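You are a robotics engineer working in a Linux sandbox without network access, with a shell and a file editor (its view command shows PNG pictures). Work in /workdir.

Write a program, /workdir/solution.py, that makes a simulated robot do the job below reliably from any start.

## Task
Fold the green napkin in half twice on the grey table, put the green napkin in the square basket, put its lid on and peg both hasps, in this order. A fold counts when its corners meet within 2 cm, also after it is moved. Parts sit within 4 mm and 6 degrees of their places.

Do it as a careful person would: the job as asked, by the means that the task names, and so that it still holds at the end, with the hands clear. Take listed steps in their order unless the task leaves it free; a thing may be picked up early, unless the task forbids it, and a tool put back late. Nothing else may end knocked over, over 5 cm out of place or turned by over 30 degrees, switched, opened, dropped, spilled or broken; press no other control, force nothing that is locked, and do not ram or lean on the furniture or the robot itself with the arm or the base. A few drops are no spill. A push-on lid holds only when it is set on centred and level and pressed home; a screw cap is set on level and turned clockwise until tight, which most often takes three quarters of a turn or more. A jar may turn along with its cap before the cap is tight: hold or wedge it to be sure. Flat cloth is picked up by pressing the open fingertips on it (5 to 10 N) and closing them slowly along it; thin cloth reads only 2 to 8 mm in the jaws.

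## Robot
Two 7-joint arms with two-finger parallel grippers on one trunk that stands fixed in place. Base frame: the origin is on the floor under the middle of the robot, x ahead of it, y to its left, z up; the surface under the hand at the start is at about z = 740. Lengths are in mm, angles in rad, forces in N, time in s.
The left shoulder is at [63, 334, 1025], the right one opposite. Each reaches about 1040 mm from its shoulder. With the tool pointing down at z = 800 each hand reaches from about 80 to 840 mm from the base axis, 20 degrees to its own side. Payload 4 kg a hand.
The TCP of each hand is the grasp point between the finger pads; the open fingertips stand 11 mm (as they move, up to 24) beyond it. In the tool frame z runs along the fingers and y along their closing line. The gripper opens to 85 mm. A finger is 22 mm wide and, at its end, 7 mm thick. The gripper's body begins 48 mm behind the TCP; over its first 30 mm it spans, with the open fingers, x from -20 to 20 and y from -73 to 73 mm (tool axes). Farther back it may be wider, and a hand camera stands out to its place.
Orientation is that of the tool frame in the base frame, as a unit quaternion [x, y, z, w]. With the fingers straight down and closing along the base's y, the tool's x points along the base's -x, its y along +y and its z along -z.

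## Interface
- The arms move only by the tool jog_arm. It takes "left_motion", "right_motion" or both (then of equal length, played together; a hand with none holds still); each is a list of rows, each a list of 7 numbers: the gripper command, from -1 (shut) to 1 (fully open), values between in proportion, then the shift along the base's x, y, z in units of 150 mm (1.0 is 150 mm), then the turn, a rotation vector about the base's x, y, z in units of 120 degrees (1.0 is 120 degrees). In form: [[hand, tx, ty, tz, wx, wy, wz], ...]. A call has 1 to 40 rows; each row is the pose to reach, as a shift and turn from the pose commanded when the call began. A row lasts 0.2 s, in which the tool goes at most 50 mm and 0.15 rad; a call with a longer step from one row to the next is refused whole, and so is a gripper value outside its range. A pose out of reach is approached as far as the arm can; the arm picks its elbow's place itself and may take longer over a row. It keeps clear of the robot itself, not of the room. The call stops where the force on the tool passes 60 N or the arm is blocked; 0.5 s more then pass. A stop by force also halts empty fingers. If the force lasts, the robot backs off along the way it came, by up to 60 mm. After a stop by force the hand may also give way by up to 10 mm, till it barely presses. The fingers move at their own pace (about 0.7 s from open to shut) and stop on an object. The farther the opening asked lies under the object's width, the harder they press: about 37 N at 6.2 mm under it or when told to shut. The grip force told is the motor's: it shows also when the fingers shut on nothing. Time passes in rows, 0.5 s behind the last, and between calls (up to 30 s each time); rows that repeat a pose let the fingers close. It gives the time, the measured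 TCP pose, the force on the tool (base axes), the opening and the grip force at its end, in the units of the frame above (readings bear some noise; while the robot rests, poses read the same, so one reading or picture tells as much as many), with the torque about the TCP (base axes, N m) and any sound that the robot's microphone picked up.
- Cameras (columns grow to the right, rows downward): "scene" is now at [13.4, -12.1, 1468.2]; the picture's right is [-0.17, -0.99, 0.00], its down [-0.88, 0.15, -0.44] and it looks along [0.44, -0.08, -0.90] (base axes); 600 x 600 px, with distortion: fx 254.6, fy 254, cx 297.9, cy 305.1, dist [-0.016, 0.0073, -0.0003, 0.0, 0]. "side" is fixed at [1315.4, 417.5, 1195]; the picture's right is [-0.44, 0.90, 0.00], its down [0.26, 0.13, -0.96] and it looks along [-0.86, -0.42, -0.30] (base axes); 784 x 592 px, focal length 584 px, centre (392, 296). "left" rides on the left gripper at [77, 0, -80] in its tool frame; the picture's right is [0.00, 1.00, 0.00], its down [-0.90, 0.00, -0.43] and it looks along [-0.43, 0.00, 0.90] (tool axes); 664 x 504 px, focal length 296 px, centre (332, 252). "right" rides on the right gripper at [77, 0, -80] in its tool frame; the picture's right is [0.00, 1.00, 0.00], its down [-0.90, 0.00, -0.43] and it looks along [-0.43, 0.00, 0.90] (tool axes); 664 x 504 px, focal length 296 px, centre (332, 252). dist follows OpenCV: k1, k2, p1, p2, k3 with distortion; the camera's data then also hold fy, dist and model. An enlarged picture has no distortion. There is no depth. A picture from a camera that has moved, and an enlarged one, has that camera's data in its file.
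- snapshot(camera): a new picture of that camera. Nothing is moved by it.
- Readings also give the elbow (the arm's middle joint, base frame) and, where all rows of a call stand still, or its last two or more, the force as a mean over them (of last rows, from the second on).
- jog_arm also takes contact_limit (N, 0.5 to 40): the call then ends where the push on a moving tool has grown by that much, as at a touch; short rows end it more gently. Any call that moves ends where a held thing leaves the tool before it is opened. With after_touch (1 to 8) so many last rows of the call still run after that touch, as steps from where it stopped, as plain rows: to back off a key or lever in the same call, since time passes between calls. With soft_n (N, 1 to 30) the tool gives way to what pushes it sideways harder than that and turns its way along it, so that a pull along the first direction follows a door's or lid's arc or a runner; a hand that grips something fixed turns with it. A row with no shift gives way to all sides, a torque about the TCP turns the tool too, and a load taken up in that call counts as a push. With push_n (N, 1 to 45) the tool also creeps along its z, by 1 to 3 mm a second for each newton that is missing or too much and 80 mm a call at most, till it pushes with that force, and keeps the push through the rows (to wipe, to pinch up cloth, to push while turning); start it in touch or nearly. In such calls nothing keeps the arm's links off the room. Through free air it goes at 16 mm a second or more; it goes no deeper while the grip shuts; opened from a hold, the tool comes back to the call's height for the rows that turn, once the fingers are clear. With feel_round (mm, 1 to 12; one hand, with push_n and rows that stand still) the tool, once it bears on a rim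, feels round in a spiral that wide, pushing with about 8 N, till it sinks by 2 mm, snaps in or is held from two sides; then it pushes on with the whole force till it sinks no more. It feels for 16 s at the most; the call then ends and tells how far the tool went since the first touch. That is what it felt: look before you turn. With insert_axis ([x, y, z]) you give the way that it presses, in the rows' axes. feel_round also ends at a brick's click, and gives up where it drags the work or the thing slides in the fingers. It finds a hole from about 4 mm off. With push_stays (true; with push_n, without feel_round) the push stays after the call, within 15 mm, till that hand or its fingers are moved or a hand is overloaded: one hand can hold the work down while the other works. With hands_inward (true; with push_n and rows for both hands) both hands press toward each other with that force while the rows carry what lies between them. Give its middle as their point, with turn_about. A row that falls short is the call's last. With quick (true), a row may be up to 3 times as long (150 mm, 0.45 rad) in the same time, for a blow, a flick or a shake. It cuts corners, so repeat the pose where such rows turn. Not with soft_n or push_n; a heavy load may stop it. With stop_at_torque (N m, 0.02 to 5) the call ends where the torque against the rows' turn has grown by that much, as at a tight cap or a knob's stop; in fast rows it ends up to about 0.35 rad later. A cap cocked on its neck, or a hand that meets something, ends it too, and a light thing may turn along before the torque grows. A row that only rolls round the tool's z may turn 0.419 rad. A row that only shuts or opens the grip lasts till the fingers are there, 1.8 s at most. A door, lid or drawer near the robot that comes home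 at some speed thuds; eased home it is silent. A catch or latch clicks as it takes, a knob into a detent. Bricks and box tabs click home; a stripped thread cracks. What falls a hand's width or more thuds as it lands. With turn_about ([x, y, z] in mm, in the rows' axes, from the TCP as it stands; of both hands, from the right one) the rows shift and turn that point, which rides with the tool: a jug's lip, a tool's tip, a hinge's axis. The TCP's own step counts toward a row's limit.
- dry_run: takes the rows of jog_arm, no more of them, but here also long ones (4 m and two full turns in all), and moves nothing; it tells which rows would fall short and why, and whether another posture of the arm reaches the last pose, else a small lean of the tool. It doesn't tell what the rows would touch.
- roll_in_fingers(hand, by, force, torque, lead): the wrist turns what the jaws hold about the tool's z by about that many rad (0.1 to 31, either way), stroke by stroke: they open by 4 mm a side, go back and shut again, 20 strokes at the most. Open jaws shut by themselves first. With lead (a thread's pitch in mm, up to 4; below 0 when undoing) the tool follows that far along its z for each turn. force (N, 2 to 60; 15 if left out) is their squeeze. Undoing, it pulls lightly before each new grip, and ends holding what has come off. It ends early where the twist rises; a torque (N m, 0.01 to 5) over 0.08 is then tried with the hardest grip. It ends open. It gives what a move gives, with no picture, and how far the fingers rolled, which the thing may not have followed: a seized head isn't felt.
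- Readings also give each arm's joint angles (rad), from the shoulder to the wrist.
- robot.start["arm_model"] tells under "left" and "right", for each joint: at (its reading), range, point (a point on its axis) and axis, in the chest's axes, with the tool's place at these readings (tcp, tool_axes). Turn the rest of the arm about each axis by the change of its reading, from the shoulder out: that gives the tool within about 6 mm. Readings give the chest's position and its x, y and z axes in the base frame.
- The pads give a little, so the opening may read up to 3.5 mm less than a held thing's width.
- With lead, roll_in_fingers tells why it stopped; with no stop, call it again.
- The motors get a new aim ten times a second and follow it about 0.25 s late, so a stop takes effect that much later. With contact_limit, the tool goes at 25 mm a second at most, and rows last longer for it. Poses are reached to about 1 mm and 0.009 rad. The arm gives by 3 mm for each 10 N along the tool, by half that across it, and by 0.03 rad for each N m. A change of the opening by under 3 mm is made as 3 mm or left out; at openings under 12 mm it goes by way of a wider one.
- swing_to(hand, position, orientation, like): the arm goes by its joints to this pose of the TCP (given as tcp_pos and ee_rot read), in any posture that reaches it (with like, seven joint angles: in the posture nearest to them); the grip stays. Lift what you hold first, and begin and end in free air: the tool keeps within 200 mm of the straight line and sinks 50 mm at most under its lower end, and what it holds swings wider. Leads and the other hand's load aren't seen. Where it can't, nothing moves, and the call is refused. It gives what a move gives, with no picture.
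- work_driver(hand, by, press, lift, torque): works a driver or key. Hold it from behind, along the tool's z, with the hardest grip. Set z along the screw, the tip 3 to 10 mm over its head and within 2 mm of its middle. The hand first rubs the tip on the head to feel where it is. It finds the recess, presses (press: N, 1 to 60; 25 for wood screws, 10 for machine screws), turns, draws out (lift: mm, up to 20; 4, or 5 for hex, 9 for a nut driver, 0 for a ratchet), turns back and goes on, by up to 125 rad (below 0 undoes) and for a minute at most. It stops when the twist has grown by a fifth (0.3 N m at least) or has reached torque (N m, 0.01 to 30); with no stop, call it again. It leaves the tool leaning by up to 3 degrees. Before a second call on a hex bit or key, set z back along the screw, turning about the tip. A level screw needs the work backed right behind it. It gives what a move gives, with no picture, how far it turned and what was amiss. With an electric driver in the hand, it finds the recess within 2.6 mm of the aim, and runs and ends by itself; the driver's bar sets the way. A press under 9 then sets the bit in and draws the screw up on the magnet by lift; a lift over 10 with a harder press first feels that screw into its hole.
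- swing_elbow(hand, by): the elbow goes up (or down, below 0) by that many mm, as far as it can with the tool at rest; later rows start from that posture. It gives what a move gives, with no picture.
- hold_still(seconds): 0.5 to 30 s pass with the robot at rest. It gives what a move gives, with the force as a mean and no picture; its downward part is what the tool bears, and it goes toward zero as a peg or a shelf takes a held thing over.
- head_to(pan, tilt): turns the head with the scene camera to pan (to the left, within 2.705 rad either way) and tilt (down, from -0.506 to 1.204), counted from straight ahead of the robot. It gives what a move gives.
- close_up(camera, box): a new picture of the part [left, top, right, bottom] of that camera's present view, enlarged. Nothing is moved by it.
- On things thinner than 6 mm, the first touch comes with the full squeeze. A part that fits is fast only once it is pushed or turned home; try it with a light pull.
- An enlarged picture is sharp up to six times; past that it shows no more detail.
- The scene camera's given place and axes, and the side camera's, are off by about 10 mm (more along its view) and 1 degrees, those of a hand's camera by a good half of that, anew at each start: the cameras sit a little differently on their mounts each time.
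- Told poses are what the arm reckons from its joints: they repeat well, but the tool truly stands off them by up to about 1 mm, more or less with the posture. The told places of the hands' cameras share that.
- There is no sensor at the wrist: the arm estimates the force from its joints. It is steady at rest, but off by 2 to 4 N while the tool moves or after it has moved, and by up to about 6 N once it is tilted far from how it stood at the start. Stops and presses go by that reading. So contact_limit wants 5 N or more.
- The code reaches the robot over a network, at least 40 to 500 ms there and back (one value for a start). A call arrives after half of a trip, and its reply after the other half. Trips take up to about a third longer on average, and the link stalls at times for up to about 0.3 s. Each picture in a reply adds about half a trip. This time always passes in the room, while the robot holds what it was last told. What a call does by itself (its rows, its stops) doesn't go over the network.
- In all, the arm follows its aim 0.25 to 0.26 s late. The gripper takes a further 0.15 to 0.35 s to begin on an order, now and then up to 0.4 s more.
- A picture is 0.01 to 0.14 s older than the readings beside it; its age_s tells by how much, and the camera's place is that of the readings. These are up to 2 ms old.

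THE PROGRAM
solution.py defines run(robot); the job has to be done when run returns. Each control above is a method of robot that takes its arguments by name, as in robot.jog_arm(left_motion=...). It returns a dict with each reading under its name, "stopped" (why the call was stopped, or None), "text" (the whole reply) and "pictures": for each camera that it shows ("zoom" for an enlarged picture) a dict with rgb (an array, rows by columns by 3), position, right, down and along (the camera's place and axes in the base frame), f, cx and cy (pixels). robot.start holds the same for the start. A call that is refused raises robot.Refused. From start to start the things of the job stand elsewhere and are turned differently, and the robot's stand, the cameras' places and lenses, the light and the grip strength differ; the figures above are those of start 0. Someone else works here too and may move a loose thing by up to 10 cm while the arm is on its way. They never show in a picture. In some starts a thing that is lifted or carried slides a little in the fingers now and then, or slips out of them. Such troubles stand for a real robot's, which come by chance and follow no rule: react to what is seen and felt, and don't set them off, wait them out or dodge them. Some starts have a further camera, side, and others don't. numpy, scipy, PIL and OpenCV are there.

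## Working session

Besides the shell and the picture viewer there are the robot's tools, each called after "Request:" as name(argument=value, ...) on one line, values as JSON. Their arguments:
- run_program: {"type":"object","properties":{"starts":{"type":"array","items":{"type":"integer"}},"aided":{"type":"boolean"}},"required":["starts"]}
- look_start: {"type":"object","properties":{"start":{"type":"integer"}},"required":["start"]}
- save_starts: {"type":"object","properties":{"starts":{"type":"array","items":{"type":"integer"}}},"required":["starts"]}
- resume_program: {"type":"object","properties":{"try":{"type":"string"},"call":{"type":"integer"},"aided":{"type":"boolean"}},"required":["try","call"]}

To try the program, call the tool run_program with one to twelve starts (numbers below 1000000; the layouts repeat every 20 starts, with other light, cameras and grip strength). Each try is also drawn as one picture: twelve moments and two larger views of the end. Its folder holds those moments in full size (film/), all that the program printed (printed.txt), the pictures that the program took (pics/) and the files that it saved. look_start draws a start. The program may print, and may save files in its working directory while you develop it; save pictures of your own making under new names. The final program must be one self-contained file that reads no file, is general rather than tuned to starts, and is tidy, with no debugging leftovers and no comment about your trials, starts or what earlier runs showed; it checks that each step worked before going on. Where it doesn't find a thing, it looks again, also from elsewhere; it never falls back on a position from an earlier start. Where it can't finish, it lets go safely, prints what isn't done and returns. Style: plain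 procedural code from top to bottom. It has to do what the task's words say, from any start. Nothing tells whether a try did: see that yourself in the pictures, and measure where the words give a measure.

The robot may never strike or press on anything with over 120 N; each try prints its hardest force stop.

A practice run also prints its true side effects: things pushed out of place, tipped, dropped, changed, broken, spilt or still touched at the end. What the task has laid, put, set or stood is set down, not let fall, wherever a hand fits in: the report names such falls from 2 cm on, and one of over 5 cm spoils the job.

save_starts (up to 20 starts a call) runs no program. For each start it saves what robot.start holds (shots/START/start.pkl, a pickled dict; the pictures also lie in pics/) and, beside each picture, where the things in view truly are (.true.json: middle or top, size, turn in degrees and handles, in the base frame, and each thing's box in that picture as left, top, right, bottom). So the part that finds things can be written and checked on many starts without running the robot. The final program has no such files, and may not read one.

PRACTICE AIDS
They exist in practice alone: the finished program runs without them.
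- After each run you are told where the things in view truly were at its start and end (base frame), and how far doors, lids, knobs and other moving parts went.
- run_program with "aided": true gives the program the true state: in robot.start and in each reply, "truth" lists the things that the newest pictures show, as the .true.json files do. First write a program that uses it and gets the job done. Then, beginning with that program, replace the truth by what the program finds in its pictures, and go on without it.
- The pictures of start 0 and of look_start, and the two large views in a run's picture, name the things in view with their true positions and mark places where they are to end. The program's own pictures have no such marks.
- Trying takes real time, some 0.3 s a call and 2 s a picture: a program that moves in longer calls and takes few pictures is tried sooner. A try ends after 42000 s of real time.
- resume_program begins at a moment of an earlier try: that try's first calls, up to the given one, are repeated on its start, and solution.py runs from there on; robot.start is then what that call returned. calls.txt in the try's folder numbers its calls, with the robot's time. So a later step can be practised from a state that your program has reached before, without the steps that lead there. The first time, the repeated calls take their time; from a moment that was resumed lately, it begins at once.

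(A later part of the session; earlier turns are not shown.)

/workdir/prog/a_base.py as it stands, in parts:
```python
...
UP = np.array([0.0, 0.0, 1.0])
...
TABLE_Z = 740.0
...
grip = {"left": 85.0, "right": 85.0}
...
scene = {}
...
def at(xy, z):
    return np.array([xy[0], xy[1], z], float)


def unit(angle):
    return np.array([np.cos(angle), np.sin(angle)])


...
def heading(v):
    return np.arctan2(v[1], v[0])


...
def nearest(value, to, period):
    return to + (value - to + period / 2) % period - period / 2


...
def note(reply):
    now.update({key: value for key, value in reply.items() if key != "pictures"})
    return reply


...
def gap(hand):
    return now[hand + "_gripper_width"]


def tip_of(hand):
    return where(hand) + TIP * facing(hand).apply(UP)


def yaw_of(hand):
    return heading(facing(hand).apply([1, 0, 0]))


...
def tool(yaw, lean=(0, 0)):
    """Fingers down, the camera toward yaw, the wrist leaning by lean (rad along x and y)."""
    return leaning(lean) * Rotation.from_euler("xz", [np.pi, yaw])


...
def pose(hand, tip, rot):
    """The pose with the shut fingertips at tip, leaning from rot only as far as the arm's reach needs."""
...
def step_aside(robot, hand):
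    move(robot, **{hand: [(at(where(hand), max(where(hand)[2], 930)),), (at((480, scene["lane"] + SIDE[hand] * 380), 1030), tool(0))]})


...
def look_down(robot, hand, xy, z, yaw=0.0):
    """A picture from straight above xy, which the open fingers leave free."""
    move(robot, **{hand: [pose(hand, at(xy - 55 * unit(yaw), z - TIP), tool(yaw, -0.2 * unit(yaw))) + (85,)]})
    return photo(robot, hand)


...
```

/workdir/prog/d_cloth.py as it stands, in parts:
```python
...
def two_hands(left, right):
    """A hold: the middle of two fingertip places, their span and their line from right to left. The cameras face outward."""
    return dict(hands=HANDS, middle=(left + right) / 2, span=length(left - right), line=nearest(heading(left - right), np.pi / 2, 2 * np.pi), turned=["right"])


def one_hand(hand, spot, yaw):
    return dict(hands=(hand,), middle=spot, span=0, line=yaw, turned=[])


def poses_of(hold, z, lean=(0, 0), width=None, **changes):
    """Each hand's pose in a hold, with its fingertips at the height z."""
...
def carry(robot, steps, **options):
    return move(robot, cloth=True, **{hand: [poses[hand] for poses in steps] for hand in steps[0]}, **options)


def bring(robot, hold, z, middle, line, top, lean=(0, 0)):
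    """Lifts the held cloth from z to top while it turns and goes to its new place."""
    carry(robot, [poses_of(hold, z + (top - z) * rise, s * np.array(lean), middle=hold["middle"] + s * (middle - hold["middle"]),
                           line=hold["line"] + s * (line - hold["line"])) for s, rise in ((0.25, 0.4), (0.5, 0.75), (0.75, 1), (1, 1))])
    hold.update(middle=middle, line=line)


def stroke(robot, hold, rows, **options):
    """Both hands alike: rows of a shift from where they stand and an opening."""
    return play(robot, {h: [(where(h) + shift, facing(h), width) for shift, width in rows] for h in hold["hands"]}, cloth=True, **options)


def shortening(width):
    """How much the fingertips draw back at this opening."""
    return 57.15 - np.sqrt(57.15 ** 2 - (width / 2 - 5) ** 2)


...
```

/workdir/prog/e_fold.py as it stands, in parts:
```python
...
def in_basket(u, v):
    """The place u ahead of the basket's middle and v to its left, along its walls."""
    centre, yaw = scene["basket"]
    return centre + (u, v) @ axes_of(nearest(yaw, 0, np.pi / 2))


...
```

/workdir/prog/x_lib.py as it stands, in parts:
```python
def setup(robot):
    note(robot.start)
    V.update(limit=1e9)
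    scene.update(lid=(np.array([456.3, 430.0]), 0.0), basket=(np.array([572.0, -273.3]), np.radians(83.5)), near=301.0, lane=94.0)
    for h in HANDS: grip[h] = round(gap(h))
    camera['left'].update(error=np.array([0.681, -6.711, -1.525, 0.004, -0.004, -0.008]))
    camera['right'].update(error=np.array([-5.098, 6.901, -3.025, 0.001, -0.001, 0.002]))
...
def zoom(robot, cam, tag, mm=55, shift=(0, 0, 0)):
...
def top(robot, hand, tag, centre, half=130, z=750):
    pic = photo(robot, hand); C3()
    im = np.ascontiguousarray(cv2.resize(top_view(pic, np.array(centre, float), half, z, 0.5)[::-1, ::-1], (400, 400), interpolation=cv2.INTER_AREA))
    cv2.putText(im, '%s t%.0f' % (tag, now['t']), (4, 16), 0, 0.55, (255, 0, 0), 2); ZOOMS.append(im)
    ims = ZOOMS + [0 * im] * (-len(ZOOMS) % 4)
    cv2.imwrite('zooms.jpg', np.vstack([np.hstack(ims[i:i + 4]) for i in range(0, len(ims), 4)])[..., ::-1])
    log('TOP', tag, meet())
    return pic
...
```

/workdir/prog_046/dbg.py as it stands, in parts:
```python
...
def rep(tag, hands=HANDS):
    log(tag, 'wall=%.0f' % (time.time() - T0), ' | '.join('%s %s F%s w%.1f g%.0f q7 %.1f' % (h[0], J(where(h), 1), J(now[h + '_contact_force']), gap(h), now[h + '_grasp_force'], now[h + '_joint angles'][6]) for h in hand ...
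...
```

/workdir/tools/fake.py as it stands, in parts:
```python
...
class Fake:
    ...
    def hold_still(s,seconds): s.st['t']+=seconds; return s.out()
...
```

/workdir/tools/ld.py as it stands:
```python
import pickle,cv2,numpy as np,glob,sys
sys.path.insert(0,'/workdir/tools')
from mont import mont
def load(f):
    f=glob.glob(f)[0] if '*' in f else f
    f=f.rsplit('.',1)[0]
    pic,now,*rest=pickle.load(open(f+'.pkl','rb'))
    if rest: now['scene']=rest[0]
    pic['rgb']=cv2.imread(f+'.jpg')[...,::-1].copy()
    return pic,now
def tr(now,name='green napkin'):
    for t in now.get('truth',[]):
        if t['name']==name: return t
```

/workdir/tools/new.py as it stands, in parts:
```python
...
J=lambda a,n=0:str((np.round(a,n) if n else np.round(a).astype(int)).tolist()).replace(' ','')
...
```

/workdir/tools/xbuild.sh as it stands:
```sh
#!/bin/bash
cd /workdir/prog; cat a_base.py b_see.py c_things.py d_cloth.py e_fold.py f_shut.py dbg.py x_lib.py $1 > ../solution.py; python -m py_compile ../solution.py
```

```bash
cd /workdir; cut -c1-220 runs/057_start64/log.txt
```

```text
 211 Z start side MEET 17/17 D[673,273,742] CBA [3,-1,0] [5,-3,1] [16,-5,2] tip [480,310,1026] w50.3/50.3
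 221 SPUN wall=51 l [608.4,158.2,752.8] F[-1,0,7] w85.4 g1 q7 0.2
 223 Z spun side MEET 18/18 D[725,174,742] CBA [2,-3,-1] [2,-6,1] [6,-17,1] tip [606,158,815] w85.0/50.3
 223 lie [612,168] 3.1372636763027337
 231 SPUN wall=111 l [617.1,130.4,752.8] F[0,-2,8] w85.4 g1 q7 0.4
 232 Z spun side MEET 21/21 D[690,45,742] CBA [-1,-3,0] [-4,-5,1] [-14,-15,1] tip [616,131,814] w85.0/50.3
 232 lie [625,139] 2.1141591592575737
 245 SCOOP wall=228 l [539.6,405.3,1021.6] F[2,-2,-1] w85.0 g0 q7 0.3 | r [661.7,80.1,767.2] F[1,-4,8] w3.5 g6 q7 -0.1
 245 Z shut side MEET 41/40 D[669,84,746] CBA [13,-19,9] [-4,-3,4] [-27,-16,18] tip [539,394,1000] w85.0/3.5
 248 Z h2 side MEET 98/54 D[629,-199,816] CBA [9,33,-65] [-4,0,5] [-34,1,17] tip [540,394,1000] w85.0/3.5
 251 Z h4 side MEET 168/157 D[606,-314,797] CBA [32,148,-46] [-4,1,5] [-34,6,16] tip [540,394,1000] w85.0/3.1
 253 HAULED wall=379 l [539.8,405.4,1021.4] F[1,-3,-1] w85.0 g0 q7 0.3 | r [502.7,-337.8,778.4] F[0,0,0] w3.1 g5 q7 -0.7
 258 TOP end MEET 283/282 D[491,-362,766] CBA [180,204,21] [-15,0,-2] [-28,28,3]
 258 Z end right MEET 283/282 D[491,-362,766] CBA [180,204,21] [-15,0,-2] [-28,28,3] tip [540,394,1000] w85.0/85.0
```

View /workdir/runs/057_start64/zooms.jpg

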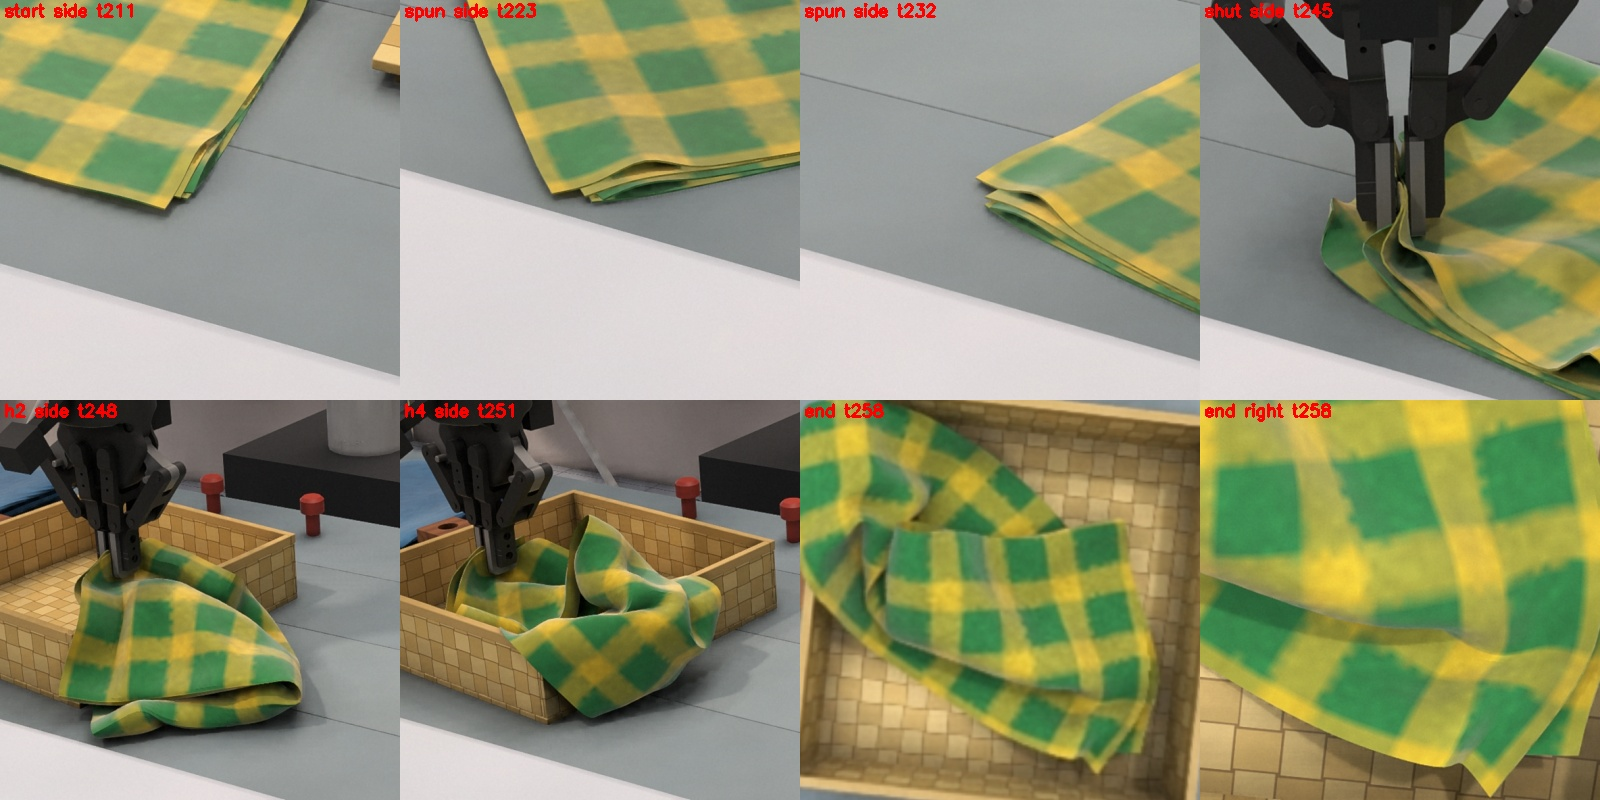

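```bash
cd /workdir; tail -n +107 runs/055_start64/calls.txt | tr '\n' ';'; python - <<'EOF'
import pickle
a=pickle.load(open('/workdir/runs/055_start64/'+[f for f in __import__('os').listdir('/workdir/runs/055_start64') if 'Tshut.pkl' in f][0],'rb'))
print(a[1]['right_tcp_pos'],a[1]['right_ee_rot'])
EOF
cat >> prog/x_lib.py <<'EOF'
def held():
    grip['right'] = 0
    return one_hand('right', tip_of('right')[:2], yaw_of('right'))
def release(robot, hold, way):
    stroke(robot, hold, [(at(unit(way) * w / 2, 0), w) for w in (14, 20, 20, 20)] + [(at(unit(way) * 10, z), 20) for z in (25, 50, 80, 120)])
def finish(robot):
    look_down(robot, 'right', scene['basket'][0], 1075)
    top(robot, 'right', 'end', scene['basket'][0])
EOF
cat > prog/x_7.py <<'EOF'
def run(robot):
    setup(robot); hold = held(); V['order'] = [3, 2, 1, 0]
    first = unit(hold['line'] - np.pi / 2); m = hold['middle']
    carry(robot, [poses_of(hold, z, middle=m - s * first) for s, z in ((0, 770), (20, 830), (70, 900), (130, 950), (150, 1010))], speed=150)
    zoom(robot, 'side', 'hang', 150, (0, 0, -20))
    way = heading(in_basket(-1, -1) - in_basket(0, 0)); hold['line'] = way + np.pi / 2
    hold['line'] = nearest(hold['line'], yaw_of('right'), 2 * np.pi)
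    carry(robot, [poses_of(hold, 1030, middle=in_basket(50, 50))], speed=150)
    zoom(robot, 'side', 'over', 150, (0, 0, -20)); zoom(robot, 'scene', 'over', 150, (0, 0, -20))
    carry(robot, [poses_of(hold, z, middle=in_basket(s, s)) for s, z in ((55, 955), (30, 925), (0, 885))], speed=120)
    zoom(robot, 'side', 'half', 150, (0, 0, 20))
    carry(robot, [poses_of(hold, z, middle=in_basket(s, s)) for s, z in ((-30, 835), (-52, 785), (-62, 753))], speed=120)
    zoom(robot, 'side', 'down', 150, (0, 0, 20))
    release(robot, hold, way); finish(robot)
EOF
tools/xbuild.sh x_7.py
```

```text
107 212.3 s jog_arm;108 212.4 s snapshot;109 212.7 s snapshot;110 213.3 s snapshot;111 216.6 s jog_arm;112 221.9 s jog_arm;113 226.4 s jog_arm;114 227.6 s jog_arm;115 230.8 s jog_arm;116 231.0 s snapshot;117 231.2 s snapshot;118 231.8 s snapshot;119 235.2 s jog_arm;120 237.6 s jog_arm;121 242.9 s jog_arm;122 243.1 s snapshot;123 243.4 s close_up;124 243.6 s snapshot;125 249.8 s jog_arm;126 249.9 s snapshot;127 254.1 s jog_arm;128 256.4 s jog_arm;129 258.5 s jog_arm;130 258.6 s snapshot;131 258.9 s snapshot;[543.4, 128.8, 766.6] [0.929, -0.371, -0.001, -0.002]
```

Request:
resume_program(try="055_start64", call=122, aided=true)

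```text
start 64: the program ran to its end; ended at 263 s after 18 calls; force stops 0; side effects: none; picture: runs/058_start64/film.png
truly, at the start (base frame, mm): green napkin middle [530.0, -9.0, 758.0], its own corners [[501.0, 0.0, 741.0], [434.0, -81.0, 741.0], [612.0, -126.0, 741.0], [640.0, 124.0, 741.0]], 37% lying open; grey table top [635.0, -90.0, 740.0], turned -90.0 degrees; square basket top [572.0, -274.0, 745.0], turned -6.0 degrees; plaited basket middle [572.0, -274.0, 770.0], turned -6.0 degrees; plaited lid middle [464.0, 422.0, 759.0], turned -149.0 degrees; basket peg middle [333.0, -222.0, 760.0], turned -105.0 degrees; basket peg middle [326.0, -348.0, 760.0], turned -72.0 degrees; folded blue t-shirt middle [481.0, -555.0, 771.0], turned -89.0 degrees; folded blue t-shirt middle [480.0, -563.0, 750.0], turned -91.0 degrees
truly, at the end (base frame, mm): green napkin middle [567.0, -297.0, 753.0], its own corners [[519.0, -183.0, 746.0], [506.0, -205.0, 746.0], [510.0, -205.0, 746.0], [554.0, -257.0, 751.0]], 25% lying open; grey table top [635.0, -90.0, 740.0], turned -90.0 degrees; square basket top [572.0, -274.0, 745.0], turned -7.0 degrees; plaited basket middle [572.0, -274.0, 770.0], turned -7.0 degrees; plaited lid middle [457.0, 429.0, 759.0], turned -90.0 degrees; basket peg middle [333.0, -222.0, 760.0], turned -105.0 degrees; basket peg middle [326.0, -348.0, 760.0], turned -72.0 degrees; folded blue t-shirt middle [481.0, -555.0, 771.0], turned -89.0 degrees; folded blue t-shirt middle [480.0, -563.0, 750.0], turned -91.0 degrees
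```

```bash
cd /workdir; cut -c1-220 runs/058_start64/log.txt
```

```text
 246 Z hang side MEET 38/31 D[614,288,861] CBA [-18,19,21] [-14,19,24] [-21,23,22] tip [540,394,1000] w50.3/3.1
 251 Z over side MEET 52/45 D[604,-177,887] CBA [-28,19,23] [-26,18,24] [-39,23,26] tip [540,394,1000] w50.3/3.1
 251 Z over scene MEET 52/44 D[605,-176,886] CBA [-27,19,23] [-25,19,25] [-38,23,27] tip [540,394,1000] w50.3/3.1
 254 Z half side MEET 64/64 D[557,-253,752] CBA [-40,42,10] [-41,44,14] [-43,47,10] tip [540,394,1000] w50.3/3.1
 257 Z down side MEET 80/80 D[553,-257,750] CBA [-41,51,-4] [-45,51,-4] [-30,74,-4] tip [540,394,1000] w50.3/3.1
 262 TOP end MEET 82/82 D[554,-257,751] CBA [-44,52,-5] [-48,52,-5] [-35,74,-5]
```

View /workdir/runs/058_start64/zooms.jpg

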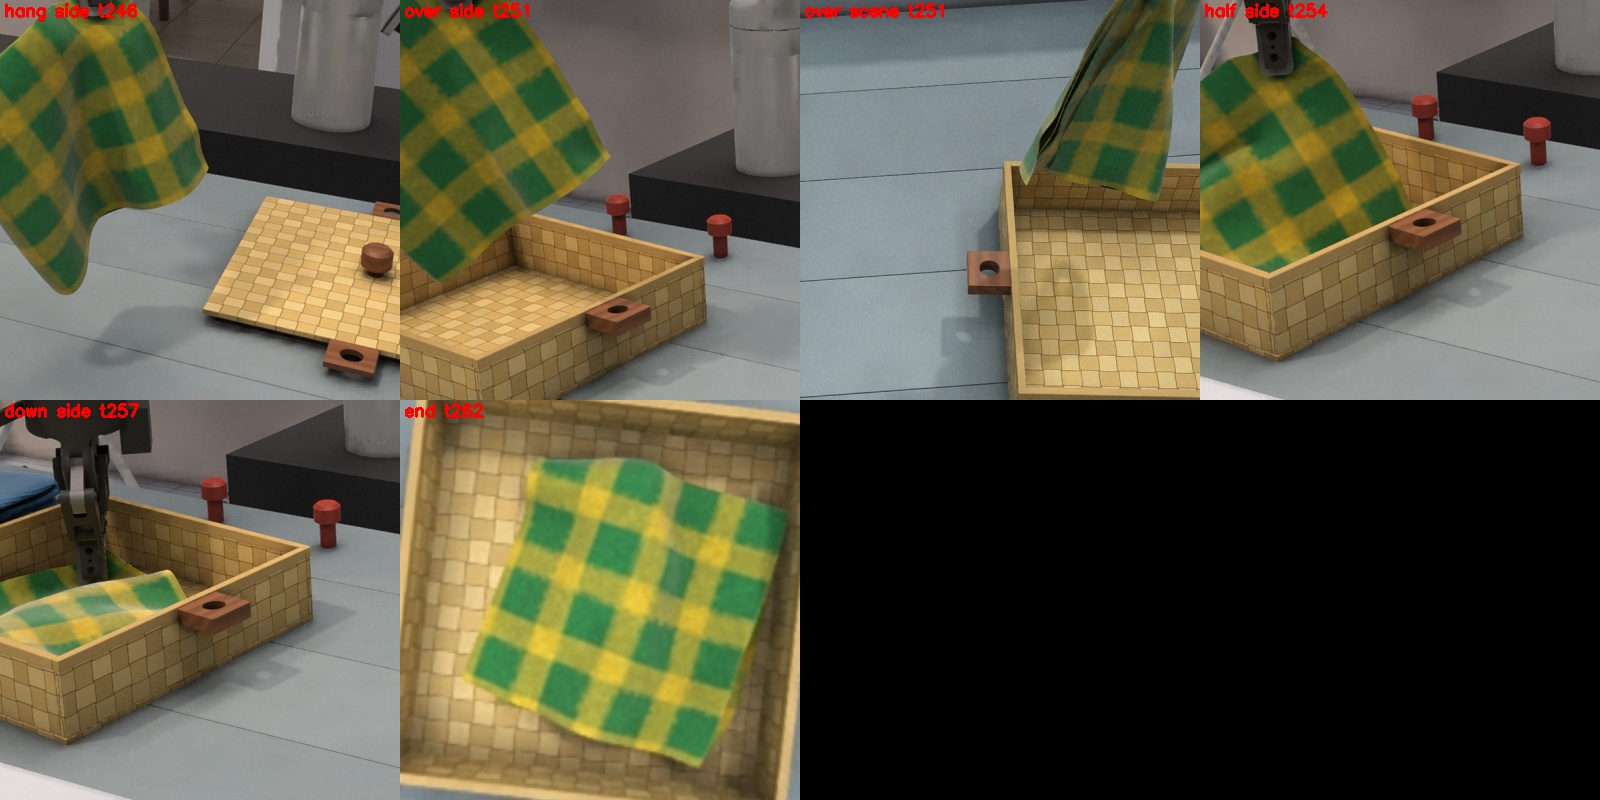

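```bash
cd /workdir; python - <<'EOF'
exec(open('/workdir/tools/new.py').read())
import json,os
for s in sorted(map(int,os.listdir('shots'))):
    T=json.load(open(glob.glob(f'shots/{s}/pics/*scene*.true.json')[0]))['things']
    b=[t for t in T if t['name']=='plaited basket'][0]; tb=[t for t in T if t['name']=='grey table'][0]
    scene['basket']=(np.array(b['centre'][:2]),np.radians(b['yaw']))
    out=[]
    for u,z in ((-110,940),(-75,753),(75,753),(110,940)):
        for h,v in (('left',70),('right',-70)):
            p,r=pose(h,at(in_basket(u,v),z),tool(0)); out.append('%.2f'%np.arccos(-r.apply(UP)[2]))
    print(s,J(b['centre'][:2]),int(b['yaw']),'near',int(tb['top'][0]-tb['size'][1]/2),' '.join(out), [t['name'][:12]+J(t['centre'])+J(t['size']) for t in T if 'centre' in t and 'size' in t and not any(k in t['name'] for k in ('plaited','peg'))][:2] if s<20 else '')
EOF
```

```text
0 [550,-334] -77 near 290 0.18 0.00 0.09 0.00 0.27 0.00 0.42 0.00 ['folded blue [481,-605,771][189,229,21]', 'folded blue [480,-613,750][189,229,21]']
1 [571,-274] -82 near 290 0.03 0.00 0.00 0.00 0.21 0.00 0.39 0.00 ['folded blue [481,-555,771][189,229,21]', 'folded blue [480,-563,750][189,229,21]']
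2 [474,-359] 178 near 240 0.06 0.00 0.00 0.00 0.27 0.00 0.42 0.00 ['folded blue [431,-655,771][189,229,21]', 'folded blue [430,-663,750][189,229,21]']
3 [500,-276] -84 near 240 0.00 0.00 0.00 0.00 0.09 0.00 0.27 0.00 ['folded blue [431,-555,771][189,229,21]', 'folded blue [430,-563,750][189,229,21]']
4 [572,-274] -7 near 290 0.00 0.00 0.00 0.00 0.30 0.00 0.48 0.00 ['folded blue [481,-555,771][189,229,21]', 'folded blue [480,-563,750][189,229,21]']
5 [611,-371] -95 near 340 0.30 0.00 0.24 0.00 0.60 0.00 0.78 0.00 ['folded blue [531,-655,771][189,229,21]', 'folded blue [530,-663,750][189,229,21]']
6 [506,-314] -84 near 240 0.03 0.00 0.00 0.00 0.18 0.00 0.36 0.00 ['folded blue [431,-605,771][189,229,21]', 'folded blue [430,-613,750][189,229,21]']
7 [497,-365] 178 near 240 0.12 0.00 0.06 0.00 0.33 0.00 0.48 0.00 ['folded blue [431,-655,771][189,229,21]', 'folded blue [430,-663,750][189,229,21]']
8 [498,-323] -98 near 240 0.00 0.00 0.00 0.00 0.24 0.00 0.45 0.00 ['folded blue [431,-605,771][189,229,21]', 'folded blue [430,-613,750][189,229,21]']
9 [577,-287] -87 near 290 0.06 0.00 0.00 0.00 0.27 0.00 0.45 0.00 ['folded blue [481,-555,771][189,229,21]', 'folded blue [480,-563,750][189,229,21]']
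10 [564,-326] -78 near 290 0.15 0.00 0.09 0.00 0.30 0.00 0.45 0.00 ['folded blue [481,-605,771][189,229,21]', 'folded blue [480,-613,750][189,229,21]']
11 [527,-251] 111 near 240 0.00 0.00 0.00 0.00 0.00 0.00 0.18 0.00 ['folded blue [431,-555,771][189,229,21]', 'folded blue [430,-563,750][189,229,21]']
12 [615,-208] -103 near 340 0.00 0.00 0.00 0.00 0.30 0.00 0.51 0.00 ['folded blue [531,-505,771][189,229,21]', 'folded blue [530,-513,750][189,229,21]']
13 [584,-287] -97 near 290 0.06 0.00 0.00 0.00 0.36 0.00 0.54 0.00 ['folded blue [481,-555,771][189,229,21]', 'folded blue [480,-563,750][189,229,21]']
14 [574,-292] 11 near 290 0.09 0.00 0.00 0.00 0.24 0.00 0.42 0.00 ['folded blue [481,-605,771][189,229,21]', 'folded blue [480,-613,750][189,229,21]']
15 [472,-259] -10 near 240 0.00 0.00 0.00 0.00 0.06 0.00 0.27 0.00 ['folded blue [431,-555,771][189,229,21]', 'folded blue [430,-563,750][189,229,21]']
16 [528,-202] -92 near 240 0.00 0.00 0.00 0.00 0.03 0.00 0.24 0.00 ['folded blue [431,-455,771][189,229,21]', 'folded blue [430,-463,750][189,229,21]']
17 [477,-249] -97 near 190 0.00 0.00 0.00 0.00 0.03 0.00 0.24 0.00 ['folded blue [381,-505,771][189,229,21]', 'folded blue [380,-513,750][189,229,21]']
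18 [570,-264] -91 near 290 0.00 0.00 0.00 0.00 0.24 0.00 0.42 0.00 ['folded blue [481,-505,771][189,229,21]', 'folded blue [480,-513,750][189,229,21]']
19 [564,-446] -98 near 290 0.39 0.00 0.36 0.00 0.72 0.00 0.87 0.00 ['folded blue [481,-705,771][189,229,21]', 'folded blue [480,-713,750][189,229,21]']
20 [550,-334] -77 near 290 0.18 0.00 0.09 0.00 0.27 0.00 0.42 0.00 
24 [572,-274] -7 near 290 0.00 0.00 0.00 0.00 0.30 0.00 0.48 0.00 
26 [506,-315] -84 near 240 0.03 0.00 0.00 0.00 0.18 0.00 0.36 0.00 
28 [498,-323] -98 near 240 0.00 0.00 0.00 0.00 0.24 0.00 0.45 0.00 
29 [577,-287] -87 near 290 0.06 0.00 0.00 0.00 0.27 0.00 0.45 0.00 
30 [564,-326] -78 near 290 0.15 0.00 0.09 0.00 0.30 0.00 0.45 0.00 
32 [615,-208] -103 near 340 0.00 0.00 0.00 0.00 0.30 0.00 0.51 0.00 
33 [584,-287] -97 near 290 0.06 0.00 0.00 0.00 0.36 0.00 0.54 0.00 
44 [572,-274] -7 near 290 0.00 0.00 0.00 0.00 0.30 0.00 0.48 0.00 
46 [506,-315] -84 near 240 0.03 0.00 0.00 0.00 0.18 0.00 0.36 0.00 
49 [577,-287] -87 near 290 0.06 0.00 0.00 0.00 0.27 0.00 0.45 0.00 
53 [584,-287] -97 near 290 0.06 0.00 0.00 0.00 0.36 0.00 0.54 0.00 
64 [572,-274] -6 near 290 0.00 0.00 0.00 0.00 0.30 0.00 0.48 0.00 
66 [506,-315] -84 near 240 0.03 0.00 0.00 0.00 0.18 0.00 0.36 0.00 
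69 [577,-287] -87 near 290 0.06 0.00 0.00 0.00 0.27 0.00 0.45 0.00 
84 [572,-274] -7 near 290 0.00 0.00 0.00 0.00 0.30 0.00 0.48 0.00 
86 [506,-314] -84 near 240 0.03 0.00 0.00 0.00 0.18 0.00 0.36 0.00 
89 [577,-287] -87 near 290 0.06 0.00 0.00 0.00 0.27 0.00 0.45 0.00 
```

```bash
cd /workdir; cat >> prog/x_lib.py <<'EOF'
def scoop3(robot, left, right, deep=40, wide=52):
    along = unit(heading(left - right)); inward = np.array([along[1], -along[0]])
    hold = two_hands(left - 17 * along + (deep - wide / 2) * inward, right + 17 * along + (deep - wide / 2) * inward)
    carry(robot, [poses_of(hold, TABLE_Z + z - shortening(wide), width=wide) for z in (80, 40, 4)])
    widths = np.r_[[wide] * 4, np.linspace(wide, 8, 12), 4, 0, 0, 0]
    stroke(robot, hold, [(at((wide - max(w, 4)) / 2 * inward, shortening(wide) - shortening(max(w, 4))), order) for w, order in zip(widths, np.r_[widths[1:], 0])], push_n=8)
    if max(gap('left'), gap('right')) > 9: note(robot.hold_still(seconds=1))
    rep('SCOOP')
    hold['middle'] = (tip_of('left') + tip_of('right'))[:2] / 2
    return hold
EOF
cat > prog/x_8.py <<'EOF'
def run(robot):
    setup(robot)
    zoom(robot, 'side', 'start', 70)
    hold = scoop3(robot, np.array([495., 272]), np.array([501., 94]))
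    zoom(robot, 'side', 'shut', 150, (-90, -90, 0))
    m = hold['middle']
    carry(robot, [poses_of(hold, z, middle=m + (s, 0)) for s, z in ((0, 770), (20, 820), (65, 870), (110, 900), (120, 970))], speed=150)
    zoom(robot, 'side', 'hang', 150, (0, -90, 50)); zoom(robot, 'left', 'hang', 100, (0, 0, 30))
    line = heading(in_basket(0, 1) - in_basket(0, 0))
    bring(robot, hold, 970, in_basket(95, 0), line, 970)
    zoom(robot, 'side', 'over', 150, (0, -90, 50))
    carry(robot, [poses_of(hold, z, middle=in_basket(u, 0)) for u, z in ((95, 892), (70, 878), (35, 858))], speed=120)
    zoom(robot, 'scene', 'half', 150, (0, -90, 50))
    carry(robot, [poses_of(hold, z, middle=in_basket(u, 0)) for u, z in ((-5, 820), (-40, 775), (-55, 753))], speed=120)
    rep('LAID')
    zoom(robot, 'side', 'down', 150, (-90, -90, 0))
    release(robot, hold, line + np.pi / 2); step_aside(robot, 'left'); finish(robot)
EOF
tools/xbuild.sh x_8.py
```

```text
(no output)
```

Request:
resume_program(try="053_start64", call=106, aided=true)

```text
start 64: the program ran to its end; ended at 244 s after 25 calls; force stops 0; side effects: none; picture: runs/059_start64/film.png
truly, at the start (base frame, mm): green napkin middle [530.0, -9.0, 758.0], its own corners [[501.0, 0.0, 741.0], [434.0, -81.0, 741.0], [612.0, -126.0, 741.0], [640.0, 124.0, 741.0]], 37% lying open; grey table top [635.0, -90.0, 740.0], turned -90.0 degrees; square basket top [572.0, -274.0, 745.0], turned -6.0 degrees; plaited basket middle [572.0, -274.0, 770.0], turned -6.0 degrees; plaited lid middle [464.0, 422.0, 759.0], turned -149.0 degrees; basket peg middle [333.0, -222.0, 760.0], turned -105.0 degrees; basket peg middle [326.0, -348.0, 760.0], turned -72.0 degrees; folded blue t-shirt middle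 [481.0, -555.0, 771.0], turned -89.0 degrees; folded blue t-shirt middle [480.0, -563.0, 750.0], turned -91.0 degrees
truly, at the end (base frame, mm): green napkin middle [573.0, -304.0, 757.0], its own corners [[657.0, -231.0, 749.0], [644.0, -214.0, 746.0], [629.0, -291.0, 746.0], [628.0, -331.0, 754.0]], 24% lying open; grey table top [635.0, -90.0, 740.0], turned -90.0 degrees; square basket top [572.0, -274.0, 745.0], turned -7.0 degrees; plaited basket middle [572.0, -274.0, 770.0], turned -7.0 degrees; plaited lid middle [457.0, 429.0, 759.0], turned -90.0 degrees; basket peg middle [333.0, -222.0, 760.0], turned -105.0 degrees; basket peg middle [326.0, -348.0, 760.0], turned -72.0 degrees; folded blue t-shirt middle [481.0, -555.0, 771.0], turned -89.0 degrees; folded blue t-shirt middle [480.0, -563.0, 750.0], turned -91.0 degrees
```

```bash
cd /workdir; cut -c1-220 runs/059_start64/log.txt
```

```text
 211 Z start side MEET 17/17 D[673,273,742] CBA [3,-1,0] [5,-3,1] [16,-5,2] tip [480,310,1026] w50.3/50.3
 218 SCOOP wall=131 l [532.8,256.6,767.1] F[-2,-1,7] w2.3 g10 q7 -1.7 | r [538.2,113.7,767.8] F[-2,1,8] w5.5 g6 q7 -2.3
 218 Z shut side MEET 12/12 D[677,268,743] CBA [3,-1,-1] [6,-3,0] [11,-5,1] tip [533,256,743] w2.3/5.5
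 222 Z hang side MEET 148/135 D[628,148,754] CBA [-6,-16,0] [37,108,53] [38,112,59] tip [654,258,968] w2.3/2.3
 222 Z hang left MEET 145/133 D[631,150,753] CBA [-6,-16,1] [34,106,54] [35,110,60] tip [654,258,968] w2.3/2.3
 227 Z over side MEET 150/138 D[640,-302,757] CBA [-13,-33,0] [40,89,55] [52,89,58] tip [675,-212,970] w2.3/2.3
 230 Z half scene MEET 104/104 D[636,-291,746] CBA [-7,-36,8] [14,66,0] [34,53,0] tip [615,-206,858] w2.3/2.3
 232 LAID wall=442 l [525.9,-194.8,778.3] F[0,-1,1] w2.3 g10 q7 -2.3 | r [509.8,-339.4,778.7] F[2,1,5] w2.3 g41 q7 -1.6
 232 Z down side MEET 117/117 D[630,-292,746] CBA [-2,-37,8] [14,79,0] [30,57,1] tip [526,-195,754] w2.3/2.3
 243 TOP end MEET 118/118 D[629,-291,746] CBA [-1,-40,8] [15,77,0] [28,60,3]
```

View /workdir/runs/059_start64/zooms.jpg

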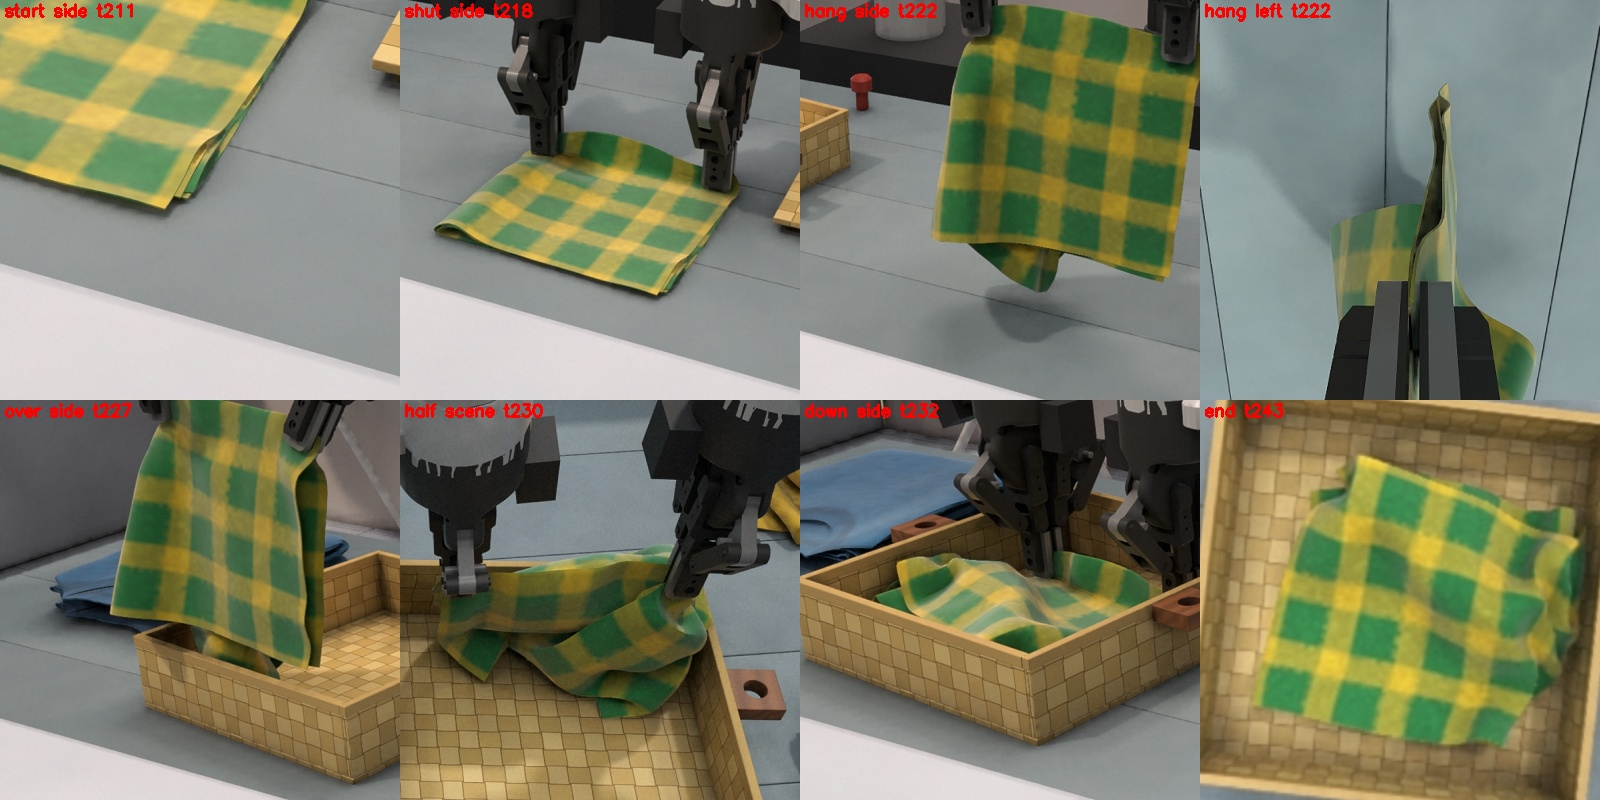

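```bash
cd /workdir; ls; ls runs | sed 's/_start.*//' | uniq -c | awk '{printf "%s:%s ", $2,$1}'; ls runs/020_start*/ | head -30; ls -d */ ; ls exp* old* 2>/dev/null
```

```text
__pycache__
pics
prog
prog_046
runs
shots
solution.py
src
start0
tools
v
002:1 003:3 004:12 005:12 006:12 007:12 008:1 009:1 010:1 011:1 012:1 013:1 014:1 015:1 016:1 017:1 018:1 019:1 020:1 021:1 022:12 024:12 025:12 026:1 027:1 028:12 029:12 030:12 031:8 032:8 033:12 034:1 035:1 036:1 037:1 038:1 039:1 040:1 041:1 042:1 043:1 044:12 046:12 047:1 048:1 049:1 050:1 051:1 052:1 053:12 054:1 055:1 056:1 057:1 058:1 059:1 calls.txt
film
film.png
log.txt
p01_left_gather.jpg
p01_left_gather.pkl
p02_left_shut.jpg
p02_left_shut.pkl
p03_left_hang.jpg
p03_left_hang.pkl
p04_left_laid.jpg
p04_left_laid.pkl
p05_left_free.jpg
p05_left_free.pkl
p06_left_gather.jpg
p06_left_gather.pkl
p07_left_shut.jpg
p07_left_shut.pkl
p08_left_hang2.jpg
p08_left_hang2.pkl
p09_left_laid2.jpg
p09_left_laid2.pkl
p10_left_end.jpg
p10_left_end.pkl
pics
printed.txt
solution.py
__pycache__/
pics/
prog/
prog_046/
runs/
shots/
src/
start0/
tools/
v/
```

```bash
cd /workdir; ls src; for r in 017 018 019 020 021; do echo == $r; grep -E "##|shut|hang|laid" runs/${r}_start*/log.txt | cut -c1-200 | tail -6; done; grep -n "def run" -A45 runs/020_start*/solution.py | cut -c1-200 | tail -48
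```

```text
cals.py
chain.py
chain2.py
chain3.py
cloth.py
cloth2.py
cloth3.py
cloth4.py
cloth5.py
dbg.py
exp1.py
exp10.py
exp11.py
exp12.py
exp13.py
exp14.py
exp15.py
exp16.py
exp17.py
exp18.py
exp19.py
exp2.py
exp20.py
exp21.py
exp22.py
exp23.py
exp24.py
exp25.py
exp26.py
exp3.py
exp4.py
exp5.py
exp6.py
exp7.py
exp8.py
exp9.py
lib0.py
lib1.py
lib2.py
lib3.py
== 017
    p08_left_hang2 [[547, -51, 820], [545, -95, 808], [541, -86, 790], [547, -91, 805]] 0.07 976.0
## hang2 [[547, -51, 820], [545, -95, 808], [541, -86, 790], [547, -91, 805]] open 0.07 top 976.0 dist [5, 17, 21, 43, 46, 46]
laid t=158.7 wall=407 l [524.3, 115.7, 775.7] F[0, -4, 2] w2.8 g36 q3 -0.5 q7 -0.1 | r [396.7, 115.1, 774.8] F[-2, -1, -2] w2.1 g37 q3 -0.4 q7 1.9
    p09_left_laid2 [[561, 39, 741], [553, -15, 745], [548, -27, 741], [552, -8, 743]] 0.22 798.0
## laid2 [[561, 39, 741], [553, -15, 745], [548, -27, 741], [552, -8, 743]] open 0.22 top 798.0 dist [7, 14, 20, 48, 55, 67]
## end [[562, 37, 742], [554, -16, 745], [548, -28, 741], [553, -9, 743]] open 0.26 top 779.0 dist [7, 14, 20, 47, 54, 66]
== 018
## hang [[541, -138, 772], [531, -172, 775], [535, -140, 762], [537, -141, 766]] open 0.07 top 945.0 dist [5, 8, 12, 33, 35, 36]
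## brush [[542, -68, 741], [540, -97, 741], [538, -96, 741], [534, -87, 741]] open 0.14 top 885.0 dist [2, 10, 12, 21, 28, 29]
laid t=147.0 wall=223 l [503.4, 169.9, 775.7] F[1, -3, 1] w3.7 g3 q3 -0.5 q7 0.1 | r [376.4, 170.2, 774.1] F[-2, 0, -2] w4.4 g3 q3 -0.4 q7 1.9
    p05_left_laid [[544, 17, 741], [538, 3, 744], [538, -2, 741], [536, 5, 741]] 0.26 770.0
## laid [[544, 17, 741], [538, 3, 744], [538, -2, 741], [536, 5, 741]] open 0.26 top 770.0 dist [4, 6, 7, 14, 16, 20]
## free [[544, 17, 741], [538, 2, 744], [538, -3, 741], [536, 4, 741]] open 0.27 top 763.0 dist [4, 6, 7, 15, 16, 21]
== 019
    p05_side_hang [[567, 17, 782], [560, 3, 780], [561, 5, 774], [559, 6, 776]] 0.07 956.0
## taut [[565, 22, 782], [560, 11, 778], [557, 15, 772], [557, 15, 773]] open 0.06 top 956.0 dist [1, 7, 8, 13, 14, 15]
## slack [[565, 14, 782], [557, 1, 779], [557, 3, 773], [556, 4, 774]] open 0.07 top 955.0 dist [2, 6, 6, 16, 16, 16]
## tilt0.4 [[558, 26, 780], [541, 15, 775], [551, 18, 766], [547, 19, 767]] open 0.07 top 954.0 dist [4, 11, 14, 18, 18, 21]
## tilt-0.1 [[567, 26, 778], [559, 18, 775], [559, 22, 770], [558, 23, 772]] open 0.06 top 953.0 dist [2, 6, 6, 11, 12, 12]
## rocked [[569, 32, 781], [561, 20, 778], [558, 27, 771], [557, 27, 772]] open 0.06 top 956.0 dist [1, 10, 10, 15, 16, 16]
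== 020
    p08_left_hang2 [[551, -7, 787], [527, -36, 788], [410, -17, 741], [431, 16, 741]] 0.1 928.0
## hang2 [[551, -7, 787], [527, -36, 788], [410, -17, 741], [431, 16, 741]] open 0.1 top 928.0 dist [38, 39, 119, 128, 131, 149]
laid2 t=160.0 wall=371 l [503.6, 164.6, 776.1] F[2, -1, -1] w3.2 g37 q3 -0.3 q7 -0.2 | r [375.5, 165.8, 777.1] F[-1, -1, 4] w3.7 g28 q3 -0.4 q7 1.8
    p09_left_laid2 [[543, 40, 741], [529, 39, 742], [412, 13, 747], [431, 33, 741]] 0.23 784.0
## laid2 [[543, 40, 741], [529, 39, 742], [412, 13, 747], [431, 33, 741]] open 0.23 top 784.0 dist [14, 28, 98, 112, 120, 134]
## end [[543, 38, 741], [531, 37, 742], [412, 13, 742], [430, 33, 741]] open 0.26 top 782.0 dist [12, 27, 101, 113, 121, 133]
== 021
    p08_left_hang2 [[535, -8, 783], [528, -16, 787], [500, 4, 755], [532, -19, 786]] 0.06 940.0
## hang2 [[535, -8, 783], [528, -16, 787], [500, 4, 755], [532, -19, 786]] open 0.06 top 940.0 dist [5, 11, 12, 46, 47, 50]
laid2 t=164.1 wall=452 l [505.0, 163.3, 776.0] F[2, -3, 0] w7.6 g34 q3 -0.3 q7 -0.2 | r [375.5, 162.8, 775.6] F[0, -1, 0] w3.2 g36 q3 -0.4 q7 1.8
    p09_left_laid2 [[536, 36, 741], [527, 33, 745], [498, 7, 741], [535, 37, 747]] 0.22 781.0
## laid2 [[536, 36, 741], [527, 33, 745], [498, 7, 741], [535, 37, 747]] open 0.22 top 781.0 dist [6, 9, 10, 39, 48, 48]
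## end [[536, 35, 741], [526, 33, 745], [498, 6, 741], [535, 36, 747]] open 0.27 top 774.0 dist [6, 10, 11, 39, 48, 48]
378:def run(robot):
379-    note(robot.start)
380-    grip.update(left=50, right=50)
381-    W, inset, splay, shut, lean, W2, off2 = PARAMS
382-    log(PARAMS)
383-    c = P(466.6, 21.7); yaw = -0.0307
384-    move(robot, left=[(at(c + (90, 130), 950), tool(0))], right=[(at(c + (-90, -130), 950), tool(0.8))])
385-    span = 178 - inset - 22; middle = c + (22 - inset) / 2 * unit(yaw)
386-    gather(robot, middle, span, yaw, W, (0, 0), TABLE_Z, splay, shut)
387-    end, way, line = P(440, 160), P(0, 1), 0
388-    carry(robot, [pair(middle, span, 930, yaw), pair(end - 290 * way, span + 1, 925, line)]); see(robot, 'hang')
389-    carry(robot, [pair(end - back * way, span, z, line, lean * s * way) for back, z, s in ((265, 878, 0), (190, 868, 0.2), (100, 825, 0.6), (0, 753, 1))], speed=200); see(robot, 'laid')
390-    release(robot, line); see(robot, 'free'); log(tr()['corners'])
391-    edge = max(p[1] for p in tr()['corners'])
392-    middle = gather(robot, P(end[0], edge - off2), span, line, W2, -way, TABLE_Z + 4, splay, shut)
393-    carry(robot, [pair(middle - 60 * way, span, 910, line), pair(end - 175 * way, span, 910, line)]); see(robot, 'hang2')
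394-    carry(robot, [pair(end - (175 - s) * way, span, 740 + z, line, 0.2 * k * way) for s, z, k in ((0, 118, 0), (50, 108, 0.2), (110, 70, 0.5), (175, 12, 1))], speed=200); see(robot, 'laid2')
395-    release(robot, line)
396-    move(robot, left=[(P(450, 90, 930),)], right=[(P(380, -200, 960),)])
397-    see(robot, 'end')
```

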